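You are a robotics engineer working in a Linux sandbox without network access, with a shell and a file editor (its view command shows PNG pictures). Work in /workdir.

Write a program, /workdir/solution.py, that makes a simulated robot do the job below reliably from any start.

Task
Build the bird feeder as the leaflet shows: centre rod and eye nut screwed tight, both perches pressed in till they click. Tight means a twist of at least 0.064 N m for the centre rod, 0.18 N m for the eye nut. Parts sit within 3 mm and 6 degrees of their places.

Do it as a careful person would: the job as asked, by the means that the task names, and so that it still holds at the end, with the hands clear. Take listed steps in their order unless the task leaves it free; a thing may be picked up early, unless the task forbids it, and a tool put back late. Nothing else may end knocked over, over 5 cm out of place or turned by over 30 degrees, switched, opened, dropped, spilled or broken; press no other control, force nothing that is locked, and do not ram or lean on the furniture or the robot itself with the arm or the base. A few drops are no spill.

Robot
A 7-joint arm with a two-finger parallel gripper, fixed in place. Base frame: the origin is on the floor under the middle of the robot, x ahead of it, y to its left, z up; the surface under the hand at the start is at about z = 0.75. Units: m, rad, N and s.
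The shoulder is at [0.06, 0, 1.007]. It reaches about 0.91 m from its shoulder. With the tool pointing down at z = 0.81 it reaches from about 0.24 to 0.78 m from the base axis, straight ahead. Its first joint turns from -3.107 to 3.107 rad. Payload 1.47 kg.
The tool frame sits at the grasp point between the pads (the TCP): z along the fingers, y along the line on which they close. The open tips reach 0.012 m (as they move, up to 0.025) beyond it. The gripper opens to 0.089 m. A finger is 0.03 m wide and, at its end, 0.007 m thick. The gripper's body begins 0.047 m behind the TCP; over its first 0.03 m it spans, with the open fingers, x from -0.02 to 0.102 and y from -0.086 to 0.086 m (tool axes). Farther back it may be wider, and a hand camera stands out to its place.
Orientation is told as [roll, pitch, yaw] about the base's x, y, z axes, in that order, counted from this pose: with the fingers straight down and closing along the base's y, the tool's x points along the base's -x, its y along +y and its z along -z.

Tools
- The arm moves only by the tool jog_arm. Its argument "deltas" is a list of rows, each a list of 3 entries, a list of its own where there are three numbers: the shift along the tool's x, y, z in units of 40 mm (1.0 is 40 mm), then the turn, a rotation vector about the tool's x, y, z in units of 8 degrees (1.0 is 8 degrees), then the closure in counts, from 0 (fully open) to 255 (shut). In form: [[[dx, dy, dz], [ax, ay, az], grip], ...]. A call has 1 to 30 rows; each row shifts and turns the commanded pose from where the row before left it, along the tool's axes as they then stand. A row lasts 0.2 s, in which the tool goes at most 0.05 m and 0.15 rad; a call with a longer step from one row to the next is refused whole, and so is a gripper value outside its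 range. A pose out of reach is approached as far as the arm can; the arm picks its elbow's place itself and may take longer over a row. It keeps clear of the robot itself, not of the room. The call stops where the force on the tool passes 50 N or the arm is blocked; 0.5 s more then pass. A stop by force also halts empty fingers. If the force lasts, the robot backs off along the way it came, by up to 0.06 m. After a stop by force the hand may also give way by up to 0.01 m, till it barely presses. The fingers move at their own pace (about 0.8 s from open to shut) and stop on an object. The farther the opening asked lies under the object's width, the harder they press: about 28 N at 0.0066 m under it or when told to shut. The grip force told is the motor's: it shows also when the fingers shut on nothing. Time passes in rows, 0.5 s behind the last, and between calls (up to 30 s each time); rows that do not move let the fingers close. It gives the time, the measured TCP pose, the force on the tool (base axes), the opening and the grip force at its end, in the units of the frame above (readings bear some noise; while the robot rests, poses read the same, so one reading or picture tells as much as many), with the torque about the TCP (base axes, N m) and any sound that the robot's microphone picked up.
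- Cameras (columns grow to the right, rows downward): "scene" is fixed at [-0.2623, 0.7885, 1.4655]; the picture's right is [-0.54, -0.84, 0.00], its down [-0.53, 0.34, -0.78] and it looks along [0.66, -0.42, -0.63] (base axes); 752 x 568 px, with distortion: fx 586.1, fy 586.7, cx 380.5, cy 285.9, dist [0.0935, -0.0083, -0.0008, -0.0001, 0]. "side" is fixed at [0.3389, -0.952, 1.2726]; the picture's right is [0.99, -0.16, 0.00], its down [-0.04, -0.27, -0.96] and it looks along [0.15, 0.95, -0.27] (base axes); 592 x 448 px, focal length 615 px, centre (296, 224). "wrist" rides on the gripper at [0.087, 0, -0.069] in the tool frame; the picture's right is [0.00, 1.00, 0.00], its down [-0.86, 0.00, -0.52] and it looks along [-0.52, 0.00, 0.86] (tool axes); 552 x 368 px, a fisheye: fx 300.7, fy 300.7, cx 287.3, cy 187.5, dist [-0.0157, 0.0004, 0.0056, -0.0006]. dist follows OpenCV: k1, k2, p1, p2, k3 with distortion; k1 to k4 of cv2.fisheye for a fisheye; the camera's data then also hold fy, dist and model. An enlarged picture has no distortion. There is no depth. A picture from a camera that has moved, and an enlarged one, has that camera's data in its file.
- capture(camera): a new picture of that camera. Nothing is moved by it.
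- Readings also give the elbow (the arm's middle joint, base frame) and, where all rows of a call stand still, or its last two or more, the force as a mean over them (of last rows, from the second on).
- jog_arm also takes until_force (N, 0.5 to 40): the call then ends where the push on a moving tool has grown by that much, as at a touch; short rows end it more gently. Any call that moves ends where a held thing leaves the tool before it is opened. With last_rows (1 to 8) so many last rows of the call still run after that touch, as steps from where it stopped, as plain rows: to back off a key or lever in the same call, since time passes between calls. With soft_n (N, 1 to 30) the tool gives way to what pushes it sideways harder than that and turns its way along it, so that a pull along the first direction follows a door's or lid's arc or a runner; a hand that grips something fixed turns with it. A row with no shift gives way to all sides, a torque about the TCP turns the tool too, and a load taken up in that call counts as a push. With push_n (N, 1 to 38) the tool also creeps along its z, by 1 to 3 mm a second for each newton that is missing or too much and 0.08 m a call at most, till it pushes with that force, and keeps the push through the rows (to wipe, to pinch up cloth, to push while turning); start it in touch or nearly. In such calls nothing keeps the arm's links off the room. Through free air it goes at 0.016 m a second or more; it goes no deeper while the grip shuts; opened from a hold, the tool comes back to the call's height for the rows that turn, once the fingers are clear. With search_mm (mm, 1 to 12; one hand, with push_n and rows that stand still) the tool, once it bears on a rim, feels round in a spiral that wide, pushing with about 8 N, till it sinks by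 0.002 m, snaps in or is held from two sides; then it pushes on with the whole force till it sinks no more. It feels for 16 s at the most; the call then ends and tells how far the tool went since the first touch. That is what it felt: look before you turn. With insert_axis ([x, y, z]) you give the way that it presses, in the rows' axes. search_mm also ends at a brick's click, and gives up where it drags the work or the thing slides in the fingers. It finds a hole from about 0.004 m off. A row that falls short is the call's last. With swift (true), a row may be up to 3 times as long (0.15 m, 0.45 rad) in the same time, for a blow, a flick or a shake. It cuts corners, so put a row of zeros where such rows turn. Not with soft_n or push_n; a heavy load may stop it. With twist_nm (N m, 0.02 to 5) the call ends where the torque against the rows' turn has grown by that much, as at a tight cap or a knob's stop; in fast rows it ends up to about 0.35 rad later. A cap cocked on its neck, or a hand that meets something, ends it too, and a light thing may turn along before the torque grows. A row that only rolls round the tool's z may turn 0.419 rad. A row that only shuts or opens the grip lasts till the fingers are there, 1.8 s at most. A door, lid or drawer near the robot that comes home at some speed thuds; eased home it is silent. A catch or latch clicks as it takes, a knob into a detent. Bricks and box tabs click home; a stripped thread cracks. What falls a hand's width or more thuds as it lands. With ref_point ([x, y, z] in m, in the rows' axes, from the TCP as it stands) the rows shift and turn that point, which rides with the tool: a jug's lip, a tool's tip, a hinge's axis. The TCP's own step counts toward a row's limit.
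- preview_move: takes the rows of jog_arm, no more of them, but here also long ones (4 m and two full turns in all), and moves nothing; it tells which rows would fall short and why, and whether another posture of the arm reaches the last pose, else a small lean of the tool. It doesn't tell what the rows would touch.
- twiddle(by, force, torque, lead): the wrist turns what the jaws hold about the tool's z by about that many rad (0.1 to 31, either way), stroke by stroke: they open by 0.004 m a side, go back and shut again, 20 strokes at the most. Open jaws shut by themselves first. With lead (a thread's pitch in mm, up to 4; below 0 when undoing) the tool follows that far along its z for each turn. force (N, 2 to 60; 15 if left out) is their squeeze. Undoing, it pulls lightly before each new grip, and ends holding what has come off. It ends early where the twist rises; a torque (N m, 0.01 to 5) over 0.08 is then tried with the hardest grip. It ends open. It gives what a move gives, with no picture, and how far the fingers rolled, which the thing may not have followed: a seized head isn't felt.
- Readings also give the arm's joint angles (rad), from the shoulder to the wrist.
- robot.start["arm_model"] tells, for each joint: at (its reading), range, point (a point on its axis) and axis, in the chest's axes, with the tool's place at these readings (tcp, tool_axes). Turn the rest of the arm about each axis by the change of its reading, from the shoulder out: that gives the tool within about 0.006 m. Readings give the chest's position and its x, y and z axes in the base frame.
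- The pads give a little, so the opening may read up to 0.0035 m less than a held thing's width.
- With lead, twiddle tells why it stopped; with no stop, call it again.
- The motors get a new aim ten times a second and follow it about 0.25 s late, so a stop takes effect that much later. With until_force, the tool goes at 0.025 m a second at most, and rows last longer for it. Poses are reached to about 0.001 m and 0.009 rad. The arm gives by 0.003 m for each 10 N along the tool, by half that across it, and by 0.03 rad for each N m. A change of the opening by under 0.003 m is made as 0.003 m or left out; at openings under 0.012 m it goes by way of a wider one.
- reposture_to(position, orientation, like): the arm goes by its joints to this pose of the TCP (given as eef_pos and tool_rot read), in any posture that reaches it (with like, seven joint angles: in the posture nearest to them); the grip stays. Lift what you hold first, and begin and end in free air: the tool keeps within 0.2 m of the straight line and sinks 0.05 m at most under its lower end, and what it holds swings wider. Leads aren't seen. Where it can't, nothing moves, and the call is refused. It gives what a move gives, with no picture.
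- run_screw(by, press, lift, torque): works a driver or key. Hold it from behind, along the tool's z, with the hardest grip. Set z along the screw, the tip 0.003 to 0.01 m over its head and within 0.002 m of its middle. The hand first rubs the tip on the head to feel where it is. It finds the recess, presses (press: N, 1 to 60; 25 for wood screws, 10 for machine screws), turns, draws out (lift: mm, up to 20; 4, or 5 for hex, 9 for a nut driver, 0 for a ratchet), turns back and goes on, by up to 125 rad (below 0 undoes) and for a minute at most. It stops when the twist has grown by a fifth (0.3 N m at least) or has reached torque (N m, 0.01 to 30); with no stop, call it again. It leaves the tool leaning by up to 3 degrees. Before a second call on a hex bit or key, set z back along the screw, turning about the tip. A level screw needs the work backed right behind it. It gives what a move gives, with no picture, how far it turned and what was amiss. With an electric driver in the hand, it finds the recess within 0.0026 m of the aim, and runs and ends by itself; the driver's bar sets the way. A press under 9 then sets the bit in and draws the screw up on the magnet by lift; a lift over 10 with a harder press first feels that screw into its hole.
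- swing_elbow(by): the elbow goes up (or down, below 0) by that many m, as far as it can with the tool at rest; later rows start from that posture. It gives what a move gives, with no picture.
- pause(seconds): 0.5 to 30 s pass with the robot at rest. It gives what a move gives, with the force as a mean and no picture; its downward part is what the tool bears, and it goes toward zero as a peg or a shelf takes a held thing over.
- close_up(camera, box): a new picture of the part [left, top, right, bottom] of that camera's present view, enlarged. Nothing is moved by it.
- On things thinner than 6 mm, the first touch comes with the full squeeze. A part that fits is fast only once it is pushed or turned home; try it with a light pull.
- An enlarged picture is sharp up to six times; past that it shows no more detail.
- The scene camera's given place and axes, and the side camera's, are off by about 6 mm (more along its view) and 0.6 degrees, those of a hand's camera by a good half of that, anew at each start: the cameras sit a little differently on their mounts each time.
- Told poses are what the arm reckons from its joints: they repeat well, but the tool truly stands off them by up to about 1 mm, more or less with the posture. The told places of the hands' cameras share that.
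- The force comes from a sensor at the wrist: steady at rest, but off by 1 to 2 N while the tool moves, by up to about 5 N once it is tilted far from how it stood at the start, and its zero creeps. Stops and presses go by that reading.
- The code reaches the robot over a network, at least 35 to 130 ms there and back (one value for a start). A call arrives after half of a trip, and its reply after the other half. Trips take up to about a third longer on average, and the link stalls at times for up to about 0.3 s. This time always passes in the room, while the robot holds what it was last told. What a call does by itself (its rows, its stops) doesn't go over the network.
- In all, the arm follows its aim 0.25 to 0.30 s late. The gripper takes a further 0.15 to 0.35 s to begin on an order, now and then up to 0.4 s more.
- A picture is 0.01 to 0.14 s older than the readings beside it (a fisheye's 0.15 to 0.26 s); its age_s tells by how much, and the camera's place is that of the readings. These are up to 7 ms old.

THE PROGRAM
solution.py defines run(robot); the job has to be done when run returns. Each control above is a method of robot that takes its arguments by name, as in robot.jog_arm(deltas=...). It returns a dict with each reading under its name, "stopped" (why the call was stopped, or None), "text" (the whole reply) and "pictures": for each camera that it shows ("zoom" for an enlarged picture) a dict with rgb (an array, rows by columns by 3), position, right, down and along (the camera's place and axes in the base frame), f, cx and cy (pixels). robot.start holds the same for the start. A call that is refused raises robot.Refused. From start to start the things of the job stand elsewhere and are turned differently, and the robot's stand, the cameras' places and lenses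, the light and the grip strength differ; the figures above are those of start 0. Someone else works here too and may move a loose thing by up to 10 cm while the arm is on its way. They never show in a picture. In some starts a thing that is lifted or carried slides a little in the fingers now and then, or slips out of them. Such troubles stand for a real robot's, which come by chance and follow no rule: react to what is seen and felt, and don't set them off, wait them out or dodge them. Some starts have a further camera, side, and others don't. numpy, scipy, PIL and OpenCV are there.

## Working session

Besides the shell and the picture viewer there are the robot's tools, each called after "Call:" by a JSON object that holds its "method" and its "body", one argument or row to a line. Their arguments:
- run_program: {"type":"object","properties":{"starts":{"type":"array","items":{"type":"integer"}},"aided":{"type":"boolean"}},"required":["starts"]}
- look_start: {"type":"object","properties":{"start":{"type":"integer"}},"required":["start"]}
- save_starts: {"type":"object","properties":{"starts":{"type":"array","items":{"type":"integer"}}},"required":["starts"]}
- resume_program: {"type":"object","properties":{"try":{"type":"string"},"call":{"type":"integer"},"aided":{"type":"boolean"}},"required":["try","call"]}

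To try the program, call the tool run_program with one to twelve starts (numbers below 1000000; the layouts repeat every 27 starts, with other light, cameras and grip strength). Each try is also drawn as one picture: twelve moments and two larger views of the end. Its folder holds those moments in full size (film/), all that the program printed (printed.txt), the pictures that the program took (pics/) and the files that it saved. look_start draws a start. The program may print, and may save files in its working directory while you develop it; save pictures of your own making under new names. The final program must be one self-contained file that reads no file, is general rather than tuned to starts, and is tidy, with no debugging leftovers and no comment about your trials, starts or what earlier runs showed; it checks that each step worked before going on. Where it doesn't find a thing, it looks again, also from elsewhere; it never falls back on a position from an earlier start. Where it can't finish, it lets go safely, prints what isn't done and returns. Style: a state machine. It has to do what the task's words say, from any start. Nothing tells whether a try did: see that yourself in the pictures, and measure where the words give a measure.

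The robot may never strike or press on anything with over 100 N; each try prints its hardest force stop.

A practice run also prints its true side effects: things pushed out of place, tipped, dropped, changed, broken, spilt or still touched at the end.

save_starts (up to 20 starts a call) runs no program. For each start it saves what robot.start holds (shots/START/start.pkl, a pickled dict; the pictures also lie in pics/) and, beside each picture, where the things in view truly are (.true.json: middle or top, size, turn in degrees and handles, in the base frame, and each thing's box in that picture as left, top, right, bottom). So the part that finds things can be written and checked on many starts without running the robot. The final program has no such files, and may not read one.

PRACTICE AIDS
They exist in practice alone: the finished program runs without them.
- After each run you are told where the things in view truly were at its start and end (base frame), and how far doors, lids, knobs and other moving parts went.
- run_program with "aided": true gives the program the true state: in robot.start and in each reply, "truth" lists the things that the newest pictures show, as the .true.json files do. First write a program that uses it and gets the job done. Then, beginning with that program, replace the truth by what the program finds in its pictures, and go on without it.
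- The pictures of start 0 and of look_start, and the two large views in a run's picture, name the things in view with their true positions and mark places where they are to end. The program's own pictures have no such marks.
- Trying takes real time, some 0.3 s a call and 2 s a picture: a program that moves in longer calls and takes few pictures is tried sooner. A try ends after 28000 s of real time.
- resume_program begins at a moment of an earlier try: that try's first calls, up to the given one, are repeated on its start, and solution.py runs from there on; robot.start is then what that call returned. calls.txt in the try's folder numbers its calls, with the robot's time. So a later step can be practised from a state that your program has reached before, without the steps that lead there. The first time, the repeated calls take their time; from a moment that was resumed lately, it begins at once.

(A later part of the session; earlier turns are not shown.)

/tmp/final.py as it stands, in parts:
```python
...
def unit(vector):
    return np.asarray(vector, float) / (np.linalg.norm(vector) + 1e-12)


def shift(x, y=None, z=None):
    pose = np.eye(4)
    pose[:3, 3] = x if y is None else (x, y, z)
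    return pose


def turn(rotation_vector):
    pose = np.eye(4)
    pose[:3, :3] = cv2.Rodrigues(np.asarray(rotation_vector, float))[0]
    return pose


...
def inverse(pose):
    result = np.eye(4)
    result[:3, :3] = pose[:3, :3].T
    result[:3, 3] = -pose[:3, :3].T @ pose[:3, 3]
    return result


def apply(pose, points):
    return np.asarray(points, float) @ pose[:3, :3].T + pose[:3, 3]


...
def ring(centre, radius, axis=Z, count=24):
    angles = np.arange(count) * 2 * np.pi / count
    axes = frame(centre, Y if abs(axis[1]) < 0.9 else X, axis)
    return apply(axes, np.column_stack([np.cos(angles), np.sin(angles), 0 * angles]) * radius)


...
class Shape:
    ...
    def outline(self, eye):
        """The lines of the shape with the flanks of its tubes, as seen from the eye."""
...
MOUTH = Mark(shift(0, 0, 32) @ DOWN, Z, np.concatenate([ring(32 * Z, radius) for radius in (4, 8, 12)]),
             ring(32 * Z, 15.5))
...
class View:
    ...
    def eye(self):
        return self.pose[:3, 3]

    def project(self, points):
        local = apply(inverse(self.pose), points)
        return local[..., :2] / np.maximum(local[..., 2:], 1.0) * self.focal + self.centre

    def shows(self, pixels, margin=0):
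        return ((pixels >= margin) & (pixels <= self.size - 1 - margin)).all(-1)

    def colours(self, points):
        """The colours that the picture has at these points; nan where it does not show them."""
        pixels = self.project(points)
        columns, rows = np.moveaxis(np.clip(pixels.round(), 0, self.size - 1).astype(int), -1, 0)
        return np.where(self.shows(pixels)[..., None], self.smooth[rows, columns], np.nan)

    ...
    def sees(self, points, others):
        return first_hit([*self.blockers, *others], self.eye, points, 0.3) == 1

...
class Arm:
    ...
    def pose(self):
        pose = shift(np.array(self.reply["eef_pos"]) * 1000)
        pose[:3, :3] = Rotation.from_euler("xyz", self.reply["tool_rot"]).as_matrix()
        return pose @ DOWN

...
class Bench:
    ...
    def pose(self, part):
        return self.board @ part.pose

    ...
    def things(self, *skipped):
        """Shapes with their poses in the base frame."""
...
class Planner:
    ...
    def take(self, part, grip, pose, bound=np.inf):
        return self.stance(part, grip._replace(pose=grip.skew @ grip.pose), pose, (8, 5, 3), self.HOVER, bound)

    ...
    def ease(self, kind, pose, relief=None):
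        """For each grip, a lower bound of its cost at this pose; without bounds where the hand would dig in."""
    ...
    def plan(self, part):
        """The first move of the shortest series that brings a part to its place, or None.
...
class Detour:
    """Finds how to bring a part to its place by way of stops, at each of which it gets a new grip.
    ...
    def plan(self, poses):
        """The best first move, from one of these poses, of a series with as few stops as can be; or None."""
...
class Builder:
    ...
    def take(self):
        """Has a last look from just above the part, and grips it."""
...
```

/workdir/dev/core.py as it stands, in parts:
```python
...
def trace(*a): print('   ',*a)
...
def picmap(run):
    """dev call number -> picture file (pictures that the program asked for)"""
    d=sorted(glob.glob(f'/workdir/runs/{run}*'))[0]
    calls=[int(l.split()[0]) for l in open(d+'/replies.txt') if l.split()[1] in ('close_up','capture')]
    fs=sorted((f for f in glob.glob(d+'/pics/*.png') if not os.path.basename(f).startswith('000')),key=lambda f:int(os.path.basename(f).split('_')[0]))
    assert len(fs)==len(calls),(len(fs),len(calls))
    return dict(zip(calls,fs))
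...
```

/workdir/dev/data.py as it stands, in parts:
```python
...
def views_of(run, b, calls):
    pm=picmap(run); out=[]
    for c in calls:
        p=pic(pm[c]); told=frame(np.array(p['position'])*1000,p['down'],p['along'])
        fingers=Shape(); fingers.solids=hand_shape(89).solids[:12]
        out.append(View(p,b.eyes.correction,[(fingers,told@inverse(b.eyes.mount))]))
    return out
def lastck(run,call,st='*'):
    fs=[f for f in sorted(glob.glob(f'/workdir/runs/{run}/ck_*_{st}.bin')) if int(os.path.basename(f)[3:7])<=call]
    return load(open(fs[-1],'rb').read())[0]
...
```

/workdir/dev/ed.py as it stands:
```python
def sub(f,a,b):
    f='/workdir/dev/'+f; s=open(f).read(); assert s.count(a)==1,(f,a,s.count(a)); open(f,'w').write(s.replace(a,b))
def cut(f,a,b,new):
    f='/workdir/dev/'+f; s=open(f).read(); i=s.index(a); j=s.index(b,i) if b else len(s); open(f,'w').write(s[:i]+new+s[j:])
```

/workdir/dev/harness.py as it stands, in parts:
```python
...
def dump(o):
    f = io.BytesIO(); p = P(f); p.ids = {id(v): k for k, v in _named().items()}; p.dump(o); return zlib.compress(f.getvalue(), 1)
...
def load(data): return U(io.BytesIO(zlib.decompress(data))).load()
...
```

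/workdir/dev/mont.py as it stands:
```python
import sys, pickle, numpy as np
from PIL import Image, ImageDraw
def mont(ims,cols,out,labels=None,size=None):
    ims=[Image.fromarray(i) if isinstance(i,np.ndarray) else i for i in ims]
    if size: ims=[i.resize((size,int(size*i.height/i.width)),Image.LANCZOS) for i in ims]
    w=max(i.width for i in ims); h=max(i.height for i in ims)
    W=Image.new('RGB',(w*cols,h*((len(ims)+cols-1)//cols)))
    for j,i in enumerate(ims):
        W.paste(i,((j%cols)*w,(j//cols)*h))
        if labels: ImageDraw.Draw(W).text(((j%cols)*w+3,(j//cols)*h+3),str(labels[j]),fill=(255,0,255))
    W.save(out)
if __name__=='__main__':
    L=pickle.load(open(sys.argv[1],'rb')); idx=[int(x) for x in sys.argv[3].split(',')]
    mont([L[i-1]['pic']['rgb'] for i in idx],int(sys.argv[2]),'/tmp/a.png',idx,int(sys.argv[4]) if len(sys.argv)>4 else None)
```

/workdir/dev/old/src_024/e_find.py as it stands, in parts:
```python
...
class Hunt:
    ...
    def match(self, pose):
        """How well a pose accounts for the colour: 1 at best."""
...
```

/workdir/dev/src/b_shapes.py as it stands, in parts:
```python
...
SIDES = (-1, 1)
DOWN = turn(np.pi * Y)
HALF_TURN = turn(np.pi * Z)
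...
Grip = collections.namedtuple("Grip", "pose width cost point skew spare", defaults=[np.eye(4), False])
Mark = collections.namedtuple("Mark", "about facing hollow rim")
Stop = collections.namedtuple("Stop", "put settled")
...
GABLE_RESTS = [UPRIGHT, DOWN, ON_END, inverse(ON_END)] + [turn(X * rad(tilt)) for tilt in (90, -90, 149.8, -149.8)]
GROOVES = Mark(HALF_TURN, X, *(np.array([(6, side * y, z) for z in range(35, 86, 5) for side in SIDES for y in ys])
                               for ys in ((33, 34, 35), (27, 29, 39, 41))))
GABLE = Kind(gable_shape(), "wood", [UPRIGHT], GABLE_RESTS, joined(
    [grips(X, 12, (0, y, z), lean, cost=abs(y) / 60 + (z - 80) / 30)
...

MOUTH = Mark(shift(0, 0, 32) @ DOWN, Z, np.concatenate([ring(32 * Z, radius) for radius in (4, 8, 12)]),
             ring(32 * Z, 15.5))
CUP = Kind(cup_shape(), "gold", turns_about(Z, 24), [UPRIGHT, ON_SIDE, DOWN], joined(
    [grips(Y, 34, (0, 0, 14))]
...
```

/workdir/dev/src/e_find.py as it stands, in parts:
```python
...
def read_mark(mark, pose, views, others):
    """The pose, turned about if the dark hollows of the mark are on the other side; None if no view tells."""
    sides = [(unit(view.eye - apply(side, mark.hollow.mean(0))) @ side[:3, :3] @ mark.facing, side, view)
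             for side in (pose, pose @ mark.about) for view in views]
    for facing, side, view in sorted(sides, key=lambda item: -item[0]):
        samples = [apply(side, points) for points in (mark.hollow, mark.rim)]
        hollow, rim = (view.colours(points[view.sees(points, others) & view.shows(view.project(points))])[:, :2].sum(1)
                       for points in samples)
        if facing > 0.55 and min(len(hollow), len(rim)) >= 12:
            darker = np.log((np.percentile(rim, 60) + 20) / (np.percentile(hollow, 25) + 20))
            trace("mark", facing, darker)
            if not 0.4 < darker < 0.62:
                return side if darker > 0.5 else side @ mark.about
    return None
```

View /tmp/a.png

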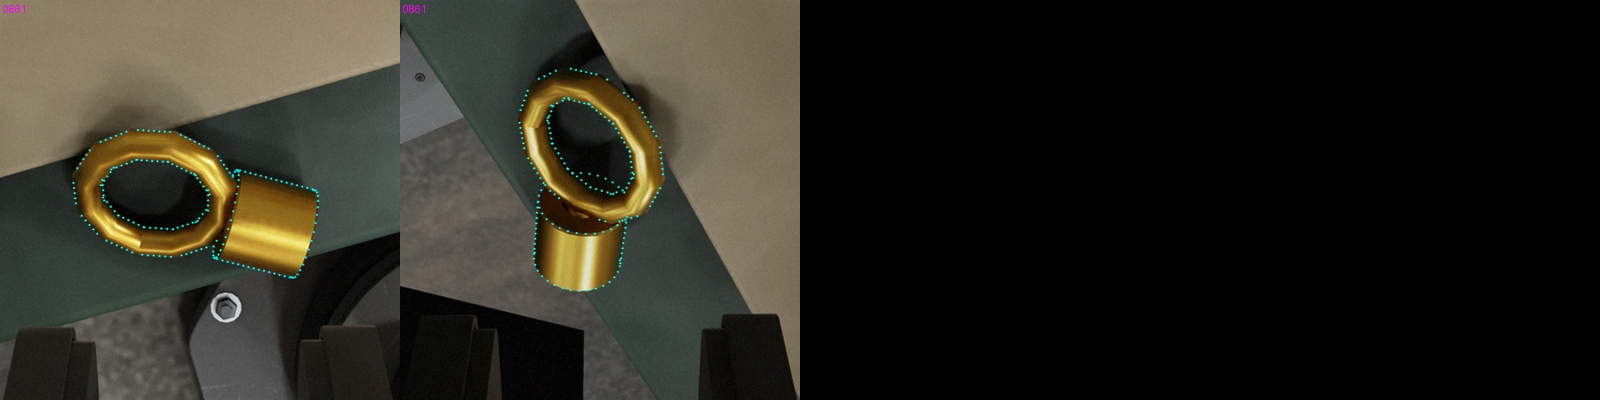

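```bash
cd /workdir/dev; cat data.py; grep -n "def nut_shape" -A16 src/b_shapes.py; grep -n "def cup_shape" -A10 src/b_shapes.py; grep -n "def tip_depth" -A8 src/b_shapes.py; ls /workdir/shots | wc -l;  ls /workdir/shots | tr '\n' ' '
```

```text
from core import *
def views_of(run, b, calls):
    pm=picmap(run); out=[]
    for c in calls:
        p=pic(pm[c]); told=frame(np.array(p['position'])*1000,p['down'],p['along'])
        fingers=Shape(); fingers.solids=hand_shape(89).solids[:12]
        out.append(View(p,b.eyes.correction,[(fingers,told@inverse(b.eyes.mount))]))
    return out
def lastck(run,call,st='*'):
    fs=[f for f in sorted(glob.glob(f'/workdir/runs/{run}/ck_*_{st}.bin')) if int(os.path.basename(f)[3:7])<=call]
    return load(open(fs[-1],'rb').read())[0]
DROPS=[('024_start15',[74],[87,90],(285,427,768)),('024_start21',[75],[101,186],(336,336,853)),('024_start16',[313],[319,331,336],(323,489,777)),('024_start25',[233],[227,230],(206,605,813))]
82:def nut_shape():
83-    shape = Shape().cylinder((0, 0, 0), (0, 0, 16), 9)
84-    bends = ring((0, 0, 30.3), 13.6, Y, 12)
85-    for a, b in zip(bends, np.roll(bends, 1, axis=0)):
86-        shape.cylinder(a, b, 2.8, ends=False)
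87-    return shape.loop(ring((0, 0, 0), 3, count=12))
88-
89-
90-def tip_depth(gap):
91-    """How far the finger tips reach beyond the tool's origin."""
92-    return np.sqrt(55 ** 2 - (gap / 2 - 9) ** 2) - 30.1
93-
94-
95-@functools.cache
96-def hand_shape(gap):
97-    """The gripper with its camera and the wrist, in the tool's frame."""
98-    shape = Shape()
69:def cup_shape():
70-    return Shape().cylinder((0, 0, 0), (0, 0, 32), 17).loop(ring((0, 0, 32), 15, count=32))
71-
72-
73-def roof_shape():
74-    shape = Shape().box(0, 0, 33, 164, 16, 24, drawn=False).loop(rectangle(0, 0, 57, 164, 16))
75-    for side in SIDES:
76-        plate = [(8, 39.2), (64, 6.7), (63.6, 0), (8, 32.8)]
77-        shape.prism([(-82, side * y, z) for y, z in plate], 164 * X)
78-        shape.lines += [((end * 82, side * 8, 39.2), (end * 82, side * 8, 57)) for end in SIDES]
79-    return shape.loop(ring((0, 0, 57), 3.4, count=12))
90:def tip_depth(gap):
91-    """How far the finger tips reach beyond the tool's origin."""
92-    return np.sqrt(55 ** 2 - (gap / 2 - 9) ** 2) - 30.1
93-
94-
95-@functools.cache
96-def hand_shape(gap):
97-    """The gripper with its camera and the wrist, in the tool's frame."""
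98-    shape = Shape()
39
0 1 10 100 101 102 103 104 105 106 107 108 109 11 110 111 12 13 14 15 16 17 18 19 2 20 21 22 23 24 25 26 3 4 5 6 7 8 9 
```

```bash
cd /workdir/dev; cat > t40.py <<'E'
from data import *
b=lastck('033_start2722',861,'take'); part=b.part; bench=b.bench; pl=b.planner
print(part.pose.round(2)); pose=bench.pose(part)
print('lowest',apply(part.pose,part.shape.corners).min(0))
t=time.time(); ok=[]
for i,g in enumerate(part.kind.grips):
    s=pl.take(part,g,pose)
    if s: ok.append(i); print(i,g.width,np.array(g.point),g.spare,round(g.cost,1),round(s.cost,1),(inverse(bench.board)@s.pose@g.pose)[:3,2].round(2))
print(len(part.kind.grips),len(ok),time.time()-t)
d=Detour(pl,part)
print([len(w) for w in d.ways], len(d.outlooks))
e=pl.ease(part.kind,pose,d.relief)
print('ease',e[ok])
for o in d.outlooks: print(o.min(0)[ok])
t=time.time(); print(pl.plan(part),time.time()-t)
E
python3 t40.py 2>&1 | tail -70
```

```text
[[   0.45    0.26   -0.85 -188.9 ]
 [   0.68    0.52    0.52 -195.56]
 [   0.58   -0.81    0.06   -3.4 ]
 [   0.      0.      0.      1.  ]]
lowest [-230.54 -203.2   -12.25]
138 18 [0. 0. 8.] True 4.3 2.0 [ 0.42 -0.16 -0.89]
140 18 [0. 0. 8.] True 4.3 1.0 [ 0.21 -0.02 -0.98]
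142 18 [0. 0. 8.] True 4.3 0.8 [-0.01  0.11 -0.99]
143 18 [0. 0. 8.] True 4.3 1.2 [-0.01  0.11 -0.99]
206 18 [0. 0. 8.] True 4.3 1.2 [-0.01  0.11 -0.99]
207 18 [0. 0. 8.] True 4.3 0.8 [-0.01  0.11 -0.99]
209 18 [0. 0. 8.] True 4.3 1.0 [ 0.21 -0.02 -0.98]
211 18 [0. 0. 8.] True 4.3 2.0 [ 0.42 -0.16 -0.89]
1550 8 2.278904676437378
[5, 5] 4
ease [1.25 0.42 0.03 0.13 0.13 0.03 0.42 1.25]
[inf inf inf inf inf inf inf inf]
[inf inf inf inf inf inf inf inf]
[inf inf inf inf inf inf inf inf]
[inf inf inf inf inf inf inf inf]
None 0.5060935020446777
```

```bash
cd /workdir/dev; cat core.py; cat > t41.py <<'E'
# gather warped end faces of cups
from data import *
import re
out=[]
for d in sorted(glob.glob('/workdir/runs/0[23]*')):
    run=os.path.basename(d)
    if int(run[:3])<24 or not os.path.exists(d+'/trace.txt'): continue
    L=[re.match(r'\s*\[(\d+)\] t=\d+ (\w+) (.*)',l) for l in open(d+'/trace.txt')]; L=[m for m in L if m]
    try: pm=picmap(run)
    except Exception as e: continue
    for a,c in zip(L,L[1:]):
        if 'cup' in a[3] and a[2] in('locate','check') and c[2] in ('take','choose','recover'):
            try: b=load(open(f'{d}/ck_{int(c[1]):04d}_{c[2]}.bin','rb').read())[0]
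            except Exception as e: print(run,'noload'); continue
            part=b.part; pose=b.bench.pose(part)
            calls=[k for k in range(int(a[1])+1,int(c[1])+1) if k in pm]
            try: views=views_of(run,b,calls)
            except Exception as e: print(run,e); continue
            views=[v for v in views if v.eye[2]<1250]
            for v in views:
                for flip,side in enumerate((pose,pose@MOUTH.about)):
                    f=unit(v.eye-apply(side,32*Z))@side[:3,2]
                    if f>0.5:
                        g=np.stack(np.meshgrid(np.linspace(-22,22,89),np.linspace(-22,22,89),32.),-1).reshape(-1,3)
                        # turn so that the direction to the eye is down
                        e=apply(inverse(side),v.eye); S=side@turn(Z*(np.arctan2(e[1],e[0])-np.pi/2))
                        px=v.project(apply(S,g)).reshape(89,89,2).astype(np.float32)
                        if not v.shows(px.reshape(-1,2)[[89*44+44]]).all(): continue
                        im=cv2.remap(v.rgb,px[...,0],px[...,1],cv2.INTER_LINEAR)
                        out.append(dict(run=run,call=int(a[1]),state=a[2],flip=flip,f=f,im=im,up=side[2,2]))
pickle.dump(out,open('/tmp/cups.pkl','wb')); print(len(out),collections.Counter((o['flip'],round(o['up'])) for o in out))
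E
time python3 t41.py 2>&1 | tail
```

```text
import glob,os
_d=os.path.dirname(os.path.abspath(__file__))
for _f in sorted(glob.glob(_d+'/src/*.py')):
    exec(compile(open(_f).read(),_f,'exec'))
exec(open(_d+'/harness.py').read())
def trace(*a): print('   ',*a)
def show(*a): pass
def ck(run,call,st='*'): return load(open(sorted(glob.glob(f'/workdir/runs/{run}/ck_{call:04d}_{st}.bin'))[0],'rb').read())[0]
import pickle,json,time,sys
from mont import mont
np.set_printoptions(suppress=True,linewidth=160,precision=2)
def draw(view,items,others=(),k=1,im=None,col=(0,255,255)):
    im=cv2.resize(view.rgb,None,fx=k,fy=k,interpolation=cv2.INTER_CUBIC) if im is None else im
    for sh,T in items:
        pr=Probes(sh,T,view,others,2)
        for u in pr.pixels: cv2.circle(im,tuple(int(round(((a+0.5)*k-0.5)*8)) for a in u),7,col,-1,cv2.LINE_AA,3)
    return im
def truth(i):
    T={}
    for f in glob.glob(f'/workdir/shots/{i%27}/pics/*.true.json'):
        for x in json.load(open(f))['things']: T[(x['name'],tuple(x['centre']))]=x
    return list(T.values())
def trueboard(i):
    t=truth(i); rod=[x for x in t if 'rod' in x['name']][0]; pe=[x for x in t if 'perch' in x['name']][0]
    B=turn(Z*rad(pe['yaw'])); B[:3,3]=np.array(rod['centre'])*1000-B[:3,:3]@[-175,-105,0]; B[2,3]=762; return B
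def startof(i): return pickle.load(open(f'/workdir/shots/{i}/start.pkl','rb'))
def deg6(d): return (np.array(d)*[1,1,1,57.3,57.3,57.3]).round(2)
def pfit(fn,p,obs,psig=2.0,its=4,tsig=(3,3,3,.025,.025,.025)):
    """obs: list of (views, pose)"""
    from scipy.optimize import least_squares
    p=np.array(p,float); Ts=[o[1] for o in obs]; n=len(p)
    for it in range(its):
        data=[]; sh=fn(p); shs=[fn(p+0.01*e) for e in np.eye(n)]
        for k,(o,T) in enumerate(zip(obs,Ts)):
          for v in o[0]:
            pr=Probes(sh,T,v,(),14); of,w=pr.nearest([6,4,2,2,2,2,2,2][it]); eye=apply(inverse(T),v.eye); lines=sh.outline(eye)
            d=lines[:,1]-lines[:,0]; t=np.clip(((pr.points[:,None]-lines[:,0])*d).sum(2)/((d*d).sum(1)+1e-12),0,1)
            idx=np.linalg.norm(lines[:,0]+t[...,None]*d-pr.points[:,None],axis=2).argmin(1); t=t[np.arange(len(idx)),idx][:,None]
            pts=lambda L_:L_[idx,0]*(1-t)+L_[idx,1]*t
            Jp=np.array([((v.project(apply(T,pts(s.outline(eye))))-pr.pixels)*pr.across).sum(1)/0.01 for s in shs]).T
            data.append((k,of,w,pr.slopes,Jp))
        def res(x):
            return np.concatenate([np.sqrt(w)*(o-J@x[n+6*k:n+6+6*k]-Jp@x[:n]) for (k,o,w,J,Jp) in data]+[x[:n]/psig,x[n:]/np.tile(tsig,len(obs))])
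        x=least_squares(res,np.zeros(n+6*len(obs)),loss='cauchy',f_scale=[2,1.5,.7,.7,.7,.7,.7,.7][it]).x
        p=p+x[:n]; Ts=[T@motion(x[n+6*k:n+6+6*k]) for k,T in enumerate(Ts)]
    print(fn.__name__,p.round(2),np.median(abs(res(x))).round(2))
    return p,Ts
def picmap(run):
    """dev call number -> picture file (pictures that the program asked for)"""
    d=sorted(glob.glob(f'/workdir/runs/{run}*'))[0]
    calls=[int(l.split()[0]) for l in open(d+'/replies.txt') if l.split()[1] in ('close_up','capture')]
    fs=sorted((f for f in glob.glob(d+'/pics/*.png') if not os.path.basename(f).startswith('000')),key=lambda f:int(os.path.basename(f).split('_')[0]))
    assert len(fs)==len(calls),(len(fs),len(calls))
    return dict(zip(calls,fs))
def pic(f):
    p=json.load(open(f[:-4]+'.json')); p['rgb']=cv2.imread(f)[...,::-1].copy(); return p
Plan.__new__.__defaults__=(None,)
400 Counter({(0, 1): 342, (1, 1): 24, (1, 0): 18, (0, 0): 16})
real	0m33.031s
user	0m23.020s
sys	0m1.609s
```

```bash
cd /workdir/dev; cat > t42.py <<'E'
from core import *
from PIL import Image
o=pickle.load(open('/tmp/cups.pkl','rb'))
sel=[x for x in o if not (x['flip']==0 and round(x['up'])==1)]+[x for x in o if (x['flip']==0 and round(x['up'])==1)][::7]
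mont([Image.fromarray(x['im']) for x in sel],14,'/tmp/a.png',[f"{x['run'][1:3]}.{x['run'][9:]} {x['flip']} {x['f']:.2f}" for x in sel],105); print(len(sel))
E
python3 t42.py
```

```text
107
```

View /tmp/a.png

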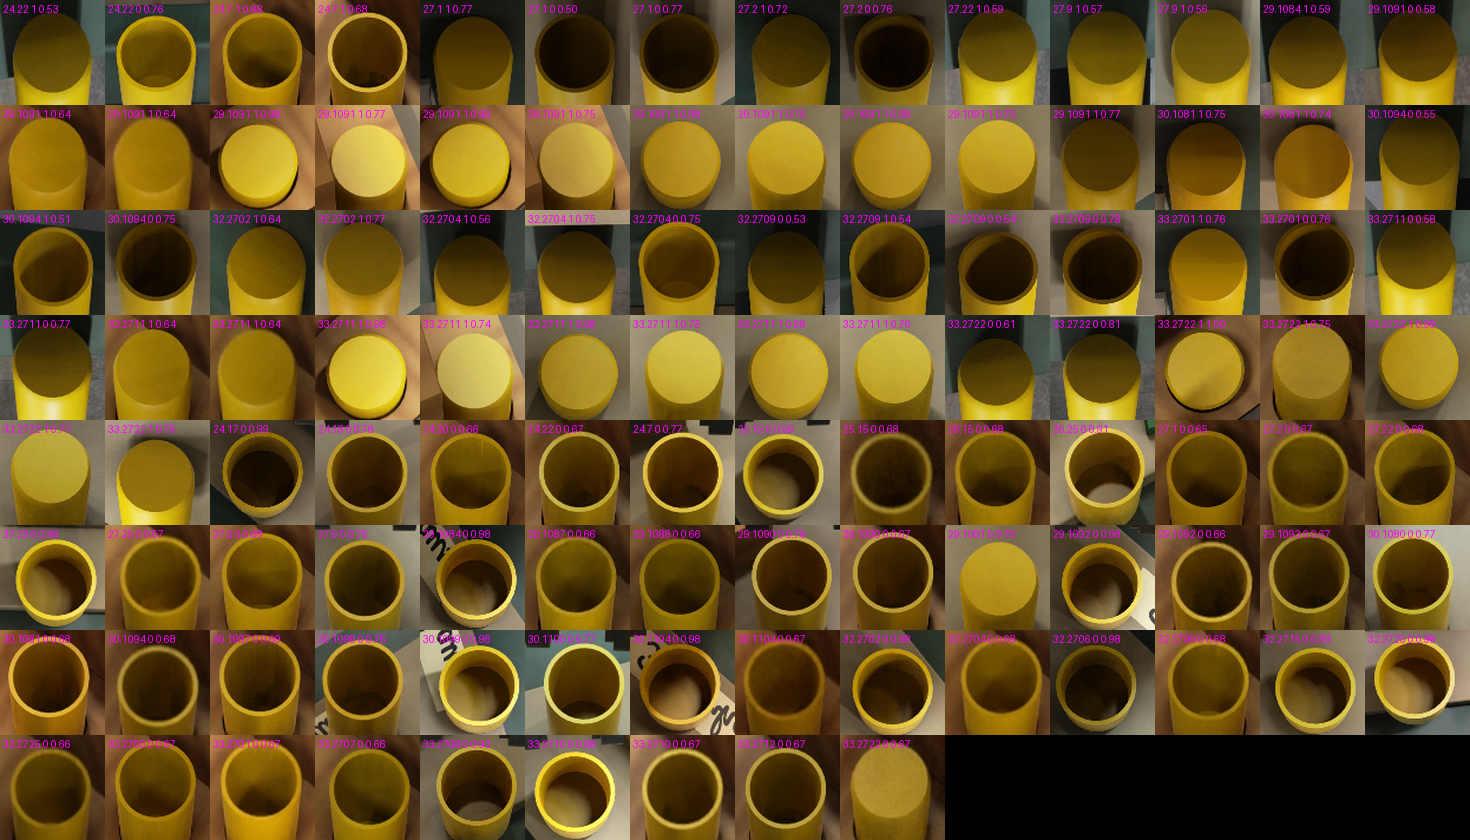

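```bash
cd /workdir/dev; cat > t43.py <<'E'
from core import *
from PIL import Image
from scipy.ndimage import map_coordinates
o=pickle.load(open('/tmp/cups.pkl','rb'))
def prof(x,gold):
    im=cv2.GaussianBlur(x['im'].astype(np.float32),(0,0),0.6); g=im[...,0]+im[...,1]-gold*im[...,2]
    th=np.radians(np.arange(0,360,15)); r=np.arange(9,18.1,1.0)
    xs=44+2*np.outer(np.cos(th),r); ys=44+2*np.outer(np.sin(th),r)
    return th,np.log(np.maximum(map_coordinates(g,[ys,xs],order=1),0)+20)
def feat(x,gold,far,pct,k=4):
    th,p=prof(x,gold); c=(p[:,k:]-p[:,:-k]).max(1)
    return np.percentile(c[np.sin(th)<far],pct)
for x in o: x['a']=feat(x,2,0.3,50)
o.sort(key=lambda x:x['a'])
sel=o[:84]
mont([Image.fromarray(x['im']) for x in sel],14,'/tmp/a.png',[f"{i} {x['a']:.2f} {x['f']:.2f}" for i,x in enumerate(sel)],105)
pickle.dump(o,open('/tmp/cups2.pkl','wb'))
E
python3 t43.py
```

```text
(no output)
```

View /tmp/a.png

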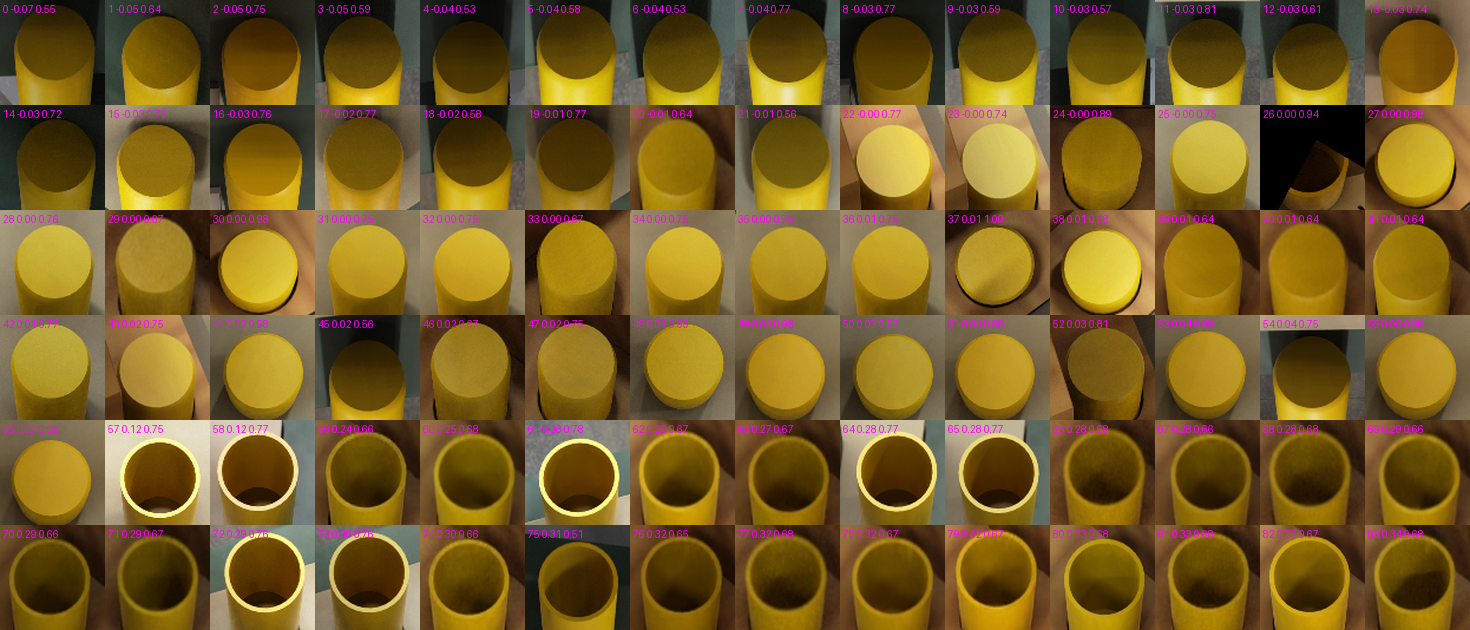

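```bash
cd /workdir/dev; cat > t44.py <<'E'
exec(open('t43.py').read().split("for x in o: x['a']")[0].replace('cups.pkl','cups2.pkl'))
bot=[x for i,x in enumerate(o) if i<=56 and i!=26]; mouth=o[57:]
for gold in (0,0.5,1,1.4,2):
  for far in (0.01,0.3):
    for pct in (35,50):
        a=[feat(x,gold,far,pct) for x in bot]; m=[feat(x,gold,far,pct) for x in mouth]
        print(gold,far,pct,np.sort(a)[-3:],np.sort(m)[:4])
E
python3 t44.py; grep -n "def colours" -A8 src/c_vision.py; grep -n "def sees" -A8 src/c_vision.py;  grep -n "def shows" -A5 src/c_vision.py; grep -n "mark" src/*.py; grep -n "^def ring" -A8 src/a_geometry.py; grep -n "def gable_shape" -A14 src/b_shapes.py
```

```text
0 0.01 35 [0.1  0.1  0.21] [0.   0.23 0.29 0.31]
0 0.01 50 [0.14 0.15 0.34] [0.3  0.35 0.36 0.37]
0 0.3 35 [0.1  0.13 0.22] [0.   0.23 0.3  0.33]
0 0.3 50 [0.14 0.16 0.34] [0.37 0.39 0.4  0.41]
0.5 0.01 35 [0.03 0.04 0.07] [0.   0.23 0.28 0.29]
0.5 0.01 50 [0.05 0.09 0.18] [0.29 0.33 0.34 0.35]
0.5 0.3 35 [0.03 0.05 0.07] [0.   0.23 0.29 0.3 ]
0.5 0.3 50 [0.07 0.09 0.18] [0.35 0.35 0.37 0.38]
1 0.01 35 [0.01 0.01 0.06] [0.   0.23 0.25 0.26]
1 0.01 50 [0.03 0.06 0.12] [0.28 0.3  0.3  0.31]
1 0.3 35 [0.01 0.01 0.06] [0.   0.23 0.26 0.27]
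1 0.3 50 [0.04 0.06 0.12] [0.33 0.34 0.34 0.34]
1.4 0.01 35 [0.01 0.01 0.04] [0.   0.23 0.23 0.24]
1.4 0.01 50 [0.03 0.04 0.06] [0.26 0.27 0.27 0.28]
1.4 0.3 35 [0.01 0.01 0.06] [0.   0.24 0.24 0.25]
1.4 0.3 50 [0.04 0.04 0.06] [0.31 0.31 0.32 0.32]
2 0.01 35 [0.02 0.03 0.03] [0.   0.05 0.11 0.15]
2 0.01 50 [0.04 0.05 0.07] [0.09 0.12 0.24 0.24]
2 0.3 35 [0.02 0.03 0.03] [0.   0.08 0.11 0.19]
2 0.3 50 [0.04 0.05 0.07] [0.12 0.12 0.24 0.25]
41:    def colours(self, points):
42-        """The colours that the picture has at these points; nan where it does not show them."""
43-        pixels = self.project(points)
44-        columns, rows = np.moveaxis(np.clip(pixels.round(), 0, self.size - 1).astype(int), -1, 0)
45-        return np.where(self.shows(pixels)[..., None], self.smooth[rows, columns], np.nan)
46-
47-    def rays(self, pixels):
48-        flat = (np.asarray(pixels, float) - self.centre) / self.focal
49-        return np.concatenate([flat, np.ones_like(flat[..., :1])], -1) @ self.pose[:3, :3].T
56:    def sees(self, points, others):
57-        return first_hit([*self.blockers, *others], self.eye, points, 0.3) == 1
58-
59-    def silhouette(self, shape, pose):
60-        mask = np.zeros(self.rgb.shape[:2], np.uint8)
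61-        place = inverse(self.pose) @ pose
62-        for solid in shape.solids:
63-            corners = apply(place, solid.corners)
64-            corners = corners[corners[:, 2] > 8]
38:    def shows(self, pixels, margin=0):
39-        return ((pixels >= margin) & (pixels <= self.size - 1 - margin)).all(-1)
40-
41-    def colours(self, points):
42-        """The colours that the picture has at these points; nan where it does not show them."""
43-        pixels = self.project(points)
src/b_shapes.py:165:    A round part has an axis. A mark tells apart two poses with the same outline. A part that can't stand on its
src/b_shapes.py:169:    def __init__(self, shape, colour, twins, rests, grips, axis=None, mark=None, nooks=(), shaky=()):
src/b_shapes.py:174:        self.axis, self.mark, self.nooks = axis, mark, nooks
src/b_shapes.py:240:       spare_grips(Y, 60, [(0, 0, 3), (0, 0, 6), (3, 0, 5), (-3, 0, 5)])]), mark=GROOVES)
src/b_shapes.py:264:    axis=Z, mark=MOUTH)
src/e_find.py:300:def read_mark(mark, pose, views, others):
src/e_find.py:301:    """The pose, turned about if the dark hollows of the mark are on the other side; None if no view tells."""
src/e_find.py:302:    sides = [(unit(view.eye - apply(side, mark.hollow.mean(0))) @ side[:3, :3] @ mark.facing, side, view)
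src/e_find.py:303:             for side in (pose, pose @ mark.about) for view in views]
src/e_find.py:305:        samples = [apply(side, points) for points in (mark.hollow, mark.rim)]
src/e_find.py:310:            trace("mark", facing, darker)
src/e_find.py:312:                return side if darker > 0.5 else side @ mark.about
src/g_eyes.py:99:        marks = FLOOR.corners[FLOOR.corners[:, 2] > 1]
src/g_eyes.py:100:        sights = [(view, apply(inverse(view.pose) @ seen.pose, marks)) for view, seen in sights if seen.share > 0.75]
src/g_eyes.py:107:                expected = apply(inverse(view.told @ motion(guess[6:])) @ start @ motion(guess[:6]), marks)
src/i_build.py:195:        right = read_mark(kind.mark, pose, self.views, others)
src/i_build.py:198:                azimuth = heading(side * pose[:3, :3] @ kind.mark.facing)
src/i_build.py:200:                right = read_mark(kind.mark, pose, self.views + views, others)
123:def ring(centre, radius, axis=Z, count=24):
124-    angles = np.arange(count) * 2 * np.pi / count
125-    axes = frame(centre, Y if abs(axis[1]) < 0.9 else X, axis)
126-    return apply(axes, np.column_stack([np.cos(angles), np.sin(angles), 0 * angles]) * radius)
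127-
128-
129-def rectangle(x, y, z, length, width):
130-    signs = np.array([(-1, -1, 0), (1, -1, 0), (1, 1, 0), (-1, 1, 0)])
131-    return signs * (length / 2, width / 2, 0) + (x, y, z)
62:def gable_shape():
63-    shape = Shape().prism(across_y(-6, [(45, 12), (45, 86.5), (8, 108)]), 12 * X).box(0, 0, 0, 12, 60, 12)
64-    for side in SIDES:
65-        shape.loop(np.array([(6, side * y, z) for y, z in [(32.15, 25.4), (35.85, 25.4), (35.85, 91.8), (32.15, 94)]]))
66-    return shape
67-
68-
69-def cup_shape():
70-    return Shape().cylinder((0, 0, 0), (0, 0, 32), 17).loop(ring((0, 0, 32), 15, count=32))
71-
72-
73-def roof_shape():
74-    shape = Shape().box(0, 0, 33, 164, 16, 24, drawn=False).loop(rectangle(0, 0, 57, 164, 16))
75-    for side in SIDES:
76-        plate = [(8, 39.2), (64, 6.7), (63.6, 0), (8, 32.8)]
```

```bash
cd /workdir/dev; cp -r src old/src_033; cat > e.py <<'E'
from ed import *
s=open('src/e_find.py').read(); i=s.index('def read_mark'); j=s.index('    return None\n',i)
old=s[i:j]
new='''def read_mark(mark, pose, views, others):
    """The pose, turned about if the dark hollows of the mark are on the other side; None if no view tells."""
    sides = [(unit(apply(inverse(side), view.eye) - mark.tracks.mean((0, 1))), side, view)
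             for side in (pose, pose @ mark.about) for view in views]
    for sight, side, view in sorted(sides, key=lambda item: -item[0] @ mark.facing):
        facing = sight @ mark.facing
        away = (mark.tracks[:, 1] - mark.tracks[:, 0]) @ unit(sight - facing * mark.facing) < 0.3
        points = apply(side, mark.tracks[away])
        tones = np.log(np.maximum(view.colours(points) @ (1, 1, -1.4), 0) + 20)
        rises = (tones[:, 4:] - tones[:, :-4]).max(1)
        rises = rises[np.isfinite(rises) & view.sees(points[:, 5], others)]
        if facing > 0.55 and len(rises) >= 8:
            trace("mark", facing, np.median(rises))
            if not 0.13 < np.median(rises) < 0.25:
                return side if np.median(rises) > 0.2 else side @ mark.about
'''
sub('src/e_find.py',old,new)
sub('src/b_shapes.py','"about facing hollow rim"','"about facing tracks"')
sub('src/b_shapes.py','''GROOVES = Mark(HALF_TURN, X, *(np.array([(6, side * y, z) for z in range(35, 86, 5) for side in SIDES for y in ys])
                               for ys in ((33, 34, 35), (27, 29, 39, 41))))
''','''GROOVES = Mark(HALF_TURN, X, np.array([[(6, y + side * step, z) for step in range(-2, 7)]
                                       for y in (-34, 34) for z in range(35, 86, 5) for side in SIDES]))
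''')
sub('src/b_shapes.py','''MOUTH = Mark(shift(0, 0, 32) @ DOWN, Z, np.concatenate([ring(32 * Z, radius) for radius in (4, 8, 12)]),
             ring(32 * Z, 15.5))
''','''MOUTH = Mark(shift(0, 0, 32) @ DOWN, Z, np.stack([ring(32 * Z, radius) for radius in range(9, 19)], 1))
''')
sub('src/b_shapes.py','''    A round part has an axis. A mark tells apart two poses with the same outline. A part that can't stand on its
    end by itself has nooks on the board that hold it up. It may be found in a shaky rest, but is not left in one.
''','''    A round part has an axis. A mark tells apart two poses with the same outline: its tracks lead out of a dark
    hollow in steps of 1 mm. A part that can't stand on its end by itself has nooks on the board that hold it up.
    It may be found in a shaky rest, but is not left in one.
''')
E
PYTHONPATH=. python3 e.py; cat > t45.py <<'E'
from data import *
import re
LOG=[]
import builtins
def rm(mark,pose,views,others):
    g=read_mark.__globals__; old=g['trace']; L=[]; g['trace']=lambda *a:L.append(a[1:]); r=read_mark(mark,pose,views,others); g['trace']=old; return r,L
res=collections.defaultdict(list)
for d in sorted(glob.glob('/workdir/runs/0[23]*')):
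    run=os.path.basename(d)
    if int(run[:3])<27 or not os.path.exists(d+'/trace.txt'): continue
    L=[re.match(r'\s*\[(\d+)\] t=\d+ (\w+) (.*)',l) for l in open(d+'/trace.txt')]; L=[m for m in L if m]
    try: pm=picmap(run)
    except Exception as e: continue
    for a,c in zip(L,L[1:]):
        if ('cup' in a[3] or 'gable' in a[3]) and a[2] in('locate','check') and c[2] in ('take','choose','recover'):
            b=load(open(f'{d}/ck_{int(c[1]):04d}_{c[2]}.bin','rb').read())[0]
            part=b.part; pose=b.bench.pose(part)
            calls=[k for k in range(int(a[1])+1,int(c[1])+1) if k in pm]
            views=views_of(run,b,calls)
            for v in views:
                r,log=rm(part.kind.mark,pose,[v],b.bench.things(part))
                if log:
                    e=apply(inverse(pose),v.eye)-part.kind.mark.tracks.mean((0,1))
                    res[a[3].split()[1],bool(e@part.kind.mark.facing>0),bool(v.eye[2]>1250)].append((round(float(log[0][1]),2),run,a[1],a[2]))
for k,v in res.items():
    v.sort(); print(k,len(v),[x[0] for x in v][::max(len(v)//25,1)],v[-1][0]); print('   ',[x for x in v if (x[0]<0.27 if k[1] else x[0]>0.11)])
E
python3 t45.py 2>&1 | tail -30 | cut -c1-1500
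```

```text
('gable', True, True) 47 [-0.1, -0.03, -0.0, -0.0, 0.02, 0.02, 0.02, 0.03, 0.04, 0.04, 0.05, 0.05, 0.05, 0.06, 0.07, 0.07, 0.08, 0.08, 0.08, 0.08, 0.09, 0.09, 0.1, 0.11, 0.11, 0.11, 0.15, 0.34, 0.63, 0.66, 0.71, 0.72, 0.75, 0.77, 0.79, 0.81, 0.82, 0.83, 0.85, 0.92, 0.96, 0.98, 1.0, 1.06, 1.14, 1.2, 1.33] 1.33
    [(-0.1, '030_start1094', '285', 'check'), (-0.03, '033_start2707', '217', 'check'), (-0.0, '029_start1084', '254', 'check'), (-0.0, '033_start2711', '256', 'check'), (0.02, '027_start5', '212', 'check'), (0.02, '030_start1104', '230', 'check'), (0.02, '032_start2704', '287', 'check'), (0.03, '030_start1080', '217', 'check'), (0.04, '029_start1087', '257', 'check'), (0.04, '029_start1093', '304', 'check'), (0.05, '032_start2706', '348', 'check'), (0.05, '032_start2715', '213', 'check'), (0.05, '032_start2715', '254', 'check'), (0.06, '029_start1093', '304', 'check'), (0.07, '027_start2', '252', 'check'), (0.07, '030_start1099', '253', 'check'), (0.08, '027_start9', '247', 'check'), (0.08, '030_start1081', '227', 'check'), (0.08, '030_start1097', '260', 'check'), (0.08, '033_start2711', '214', 'check'), (0.09, '027_start5', '212', 'check'), (0.09, '029_start1090', '225', 'check'), (0.1, '033_start2722', '212', 'check'), (0.11, '027_start25', '263', 'check'), (0.11, '029_start1086', '279', 'check'), (0.11, '033_start2701', '263', 'check'), (0.15, '033_start2700', '267', 'check')]
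('gable', False, False) 61 [0.01, 0.03, 0.05, 0.05, 0.05, 0.05, 0.06, 0.06, 0.06, 0.07, 0.07, 0.07, 0.07, 0.08, 0.08, 0.08, 0.08, 0.08, 0.09, 0.09, 0.09, 0.09, 0.09, 0.09, 0.09, 0.09, 0.1, 0.1, 0.1, 0.11, 0.15] 0.15
    [(0.13, '029_start1092', '267', 'check'), (0.15, '033_start2708', '272', 'check')]
('gable', False, True) 43 [0.03, 0.04, 0.04, 0.05, 0.05, 0.05, 0.05, 0.06, 0.06, 0.06, 0.06, 0.06, 0.06, 0.07, 0.07, 0.07, 0.07, 0.07, 0.07, 0.07, 0.07, 0.08, 0.08, 0.08, 0.08, 0.08, 0.08, 0.08, 0.09, 0.09, 0.09, 0.09, 0.09, 0.1, 0.1, 0.1, 0.1, 0.1, 0.11, 0.11, 0.11, 0.12, 0.18] 0.18
    [(0.12, '027_start22', '262', 'check'), (0.18, '029_start1084', '214', 'check')]
('gable', True, False) 36 [-0.12, -0.0, -0.0, 0.01, 0.02, 0.02, 0.03, 0.04, 0.05, 0.05, 0.07, 0.08, 0.31, 0.34, 0.58, 0.63, 0.68, 0.89, 0.94, 0.94, 0.95, 0.96, 0.96, 0.98, 1.01, 1.02, 1.02, 1.03, 1.03, 1.07, 1.08, 1.09, 1.12, 1.16, 1.21, 1.4] 1.4
    [(-0.12, '032_start2704', '287', 'check'), (-0.0, '029_start1086', '279', 'check'), (-0.0, '032_start2709', '243', 'check'), (0.01, '032_start2702', '220', 'check'), (0.02, '027_start1', '252', 'check'), (0.02, '027_start21', '257', 'check'), (0.03, '030_start1098', '287', 'check'), (0.04, '032_start2723', '220', 'check'), (0.05, '029_start1090', '269', 'check'), (0.05, '030_start1081', '273', 'check'), (0.07, '033_start2701', '218', 'check'), (0.08, '029_start1092', '225', 'check')]
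('seed', False, False) 37 [-0.05, -0.04, -0.03, -0.03, -0.03, -0.02, -0.02, -0.01, -0.01, -0.01, -0.01, -0.01, -0.01, -0.0, -0.0, -0.0, 0.0, 0.0, 0.0, -0.0, 0.01, 0.01, 0.01, 0.01, 0.01, 0.01, 0.02, 0.02, 0.02, 0.02, 0.02, 0.02, 0.03, 0.04, 0.04, 0.04, 0.08] 0.08
    []
('seed', True, False) 288 [-0.04, 0.03, 0.31, 0.36, 0.39, 0.43, 0.47, 0.53, 0.56, 0.6, 0.63, 0.64, 0.65, 0.67, 0.68, 0.7, 0.73, 0.74, 0.77, 0.79, 0.81, 0.85, 0.88, 0.9, 0.94, 0.99, 1.16] 1.21
    [(-0.04, '029_start1091', '470', 'locate'), (-0.03, '033_start2711', '543', 'locate'), (-0.02, '033_start2711', '543', 'locate'), (0.0, '029_start1091', '609', 'locate'), (-0.0, '033_start2722', '497', 'locate'), (0.0, '033_start2722', '565', 'check'), (0.0, '033_start2722', '565', 'check'), (0.0, '033_start2722', '565', 'check'), (0.01, '029_start1091', '591', 'locate'), (0.01, '029_start1091', '627', 'locate'), (0.01, '033_start2722', '565', 'check'), (0.03, '029_start1091', '627', 'locate'), (0.03, '033_start2722', '565', 'check'), (0.04, '029_start1091', '609', 'locate'), (0.05, '029_start1091', '591', 'locate'), (0.05, '033_start2722', '497', 'locate')]
('seed', True, True) 31 [-0.02, 0.01, 0.02, 0.06, 0.07, 0.07, 0.08, 0.08, 0.11, 0.11, 0.12, 0.12, 0.12, 0.13, 0.14, 0.14, 0.15, 0.16, 0.17, 0.17, 0.18, 0.2, 0.2, 0.26, 0.3, 0.35, 0.43, 0.5, 0.58, 0.67, 0.7] 0.7
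    [(-0.02, '029_start1092', '491', 'check'), (0.01, '032_start2704', '567', 'check'), (0.02, '033_start2708', '503', 'check'), (0.06, '033_start2710', '548', 'check'), (0.07, '027_start25', '591', 'check'), (0.07, '027_start5', '542', 'check'), (0.08, '029_start1090', '553', 'check'), (0.08, '033_start2707', '512', 'check'), (0.11, '027_start9', '457', 'check'), (0.11, '032_start2715', '581', 'check'), (0.12, '032_start2702', '587', 'check'), (0.12, '033_start2712', '558', 'check'), (0.12, '033_start2722', '565', 'check'), (0.13, '033_start2722', '714', 'check'), (0.14, '030_start1100', '610', 'check'), (0.14, '032_start2706', '569', 'check'), (0.15, '027_start2', '513', 'check'), (0.16, '027_start1', '546', 'check'), (0.17, '029_start1087', '495', 'check'), (0.17, '033_start2700', '531', 'check'), (0.18, '027_start22', '480', 'check'), (0.2, '029_start1091', '717', 'check'), (0.2, '033_start2701', '532', 'check'), (0.26, '029_start1093', '545', 'check')]
('seed', False, True) 1 [0.33] 0.33
    [(0.33, '029_start1091', '506', 'check')]
```

```bash
cd /workdir/dev; cat > t46.py <<'E'
from data import *
import re
from PIL import Image
out=[]
for d in sorted(glob.glob('/workdir/runs/0[23]*')):
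    run=os.path.basename(d)
    if int(run[:3])<24 or not os.path.exists(d+'/trace.txt'): continue
    L=[re.match(r'\s*\[(\d+)\] t=\d+ (\w+) (.*)',l) for l in open(d+'/trace.txt')]; L=[m for m in L if m]
    try: pm=picmap(run)
    except Exception as e: continue
    for a,c in zip(L,L[1:]):
        if ('gable' in a[3]) and a[2] in('locate','check') and c[2] in ('take','choose','recover'):
            b=load(open(f'{d}/ck_{int(c[1]):04d}_{c[2]}.bin','rb').read())[0]
            part=b.part; pose=b.bench.pose(part)
            calls=[k for k in range(int(a[1])+1,int(c[1])+1) if k in pm]
            for v in views_of(run,b,calls):
                if v.eye[2]>1250: continue
                for flip,side in enumerate((pose,pose@HALF_TURN)):
                    f=unit(apply(inverse(side),v.eye)-(6,0,60))[0]
                    if f>0.55:
                        g=np.array([[(6,y,z) for y in np.arange(-48,48.1,.5)] for z in np.arange(90,29.9,-.5)])
                        px=v.project(apply(side,g)).astype(np.float32)
                        if v.shows(px).mean()<0.5: continue
                        out.append(dict(run=run,call=a[1],state=a[2],flip=flip,f=f,im=cv2.remap(v.rgb,px[...,0],px[...,1],cv2.INTER_LINEAR)))
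pickle.dump(out,open('/tmp/gab.pkl','wb'))
sel=[x for x in out if x['flip']==0][:48]+[x for x in out if x['flip']==1][:16]
mont([Image.fromarray(x['im']) for x in sel],8,'/tmp/a.png',[f"{x['run'][1:3]}.{x['run'][9:]} {x['state'][:2]} {x['flip']} {x['f']:.2f}" for x in sel],150); print(len(out))
E
python3 t46.py 2>&1 | tail
```

```text
128
```

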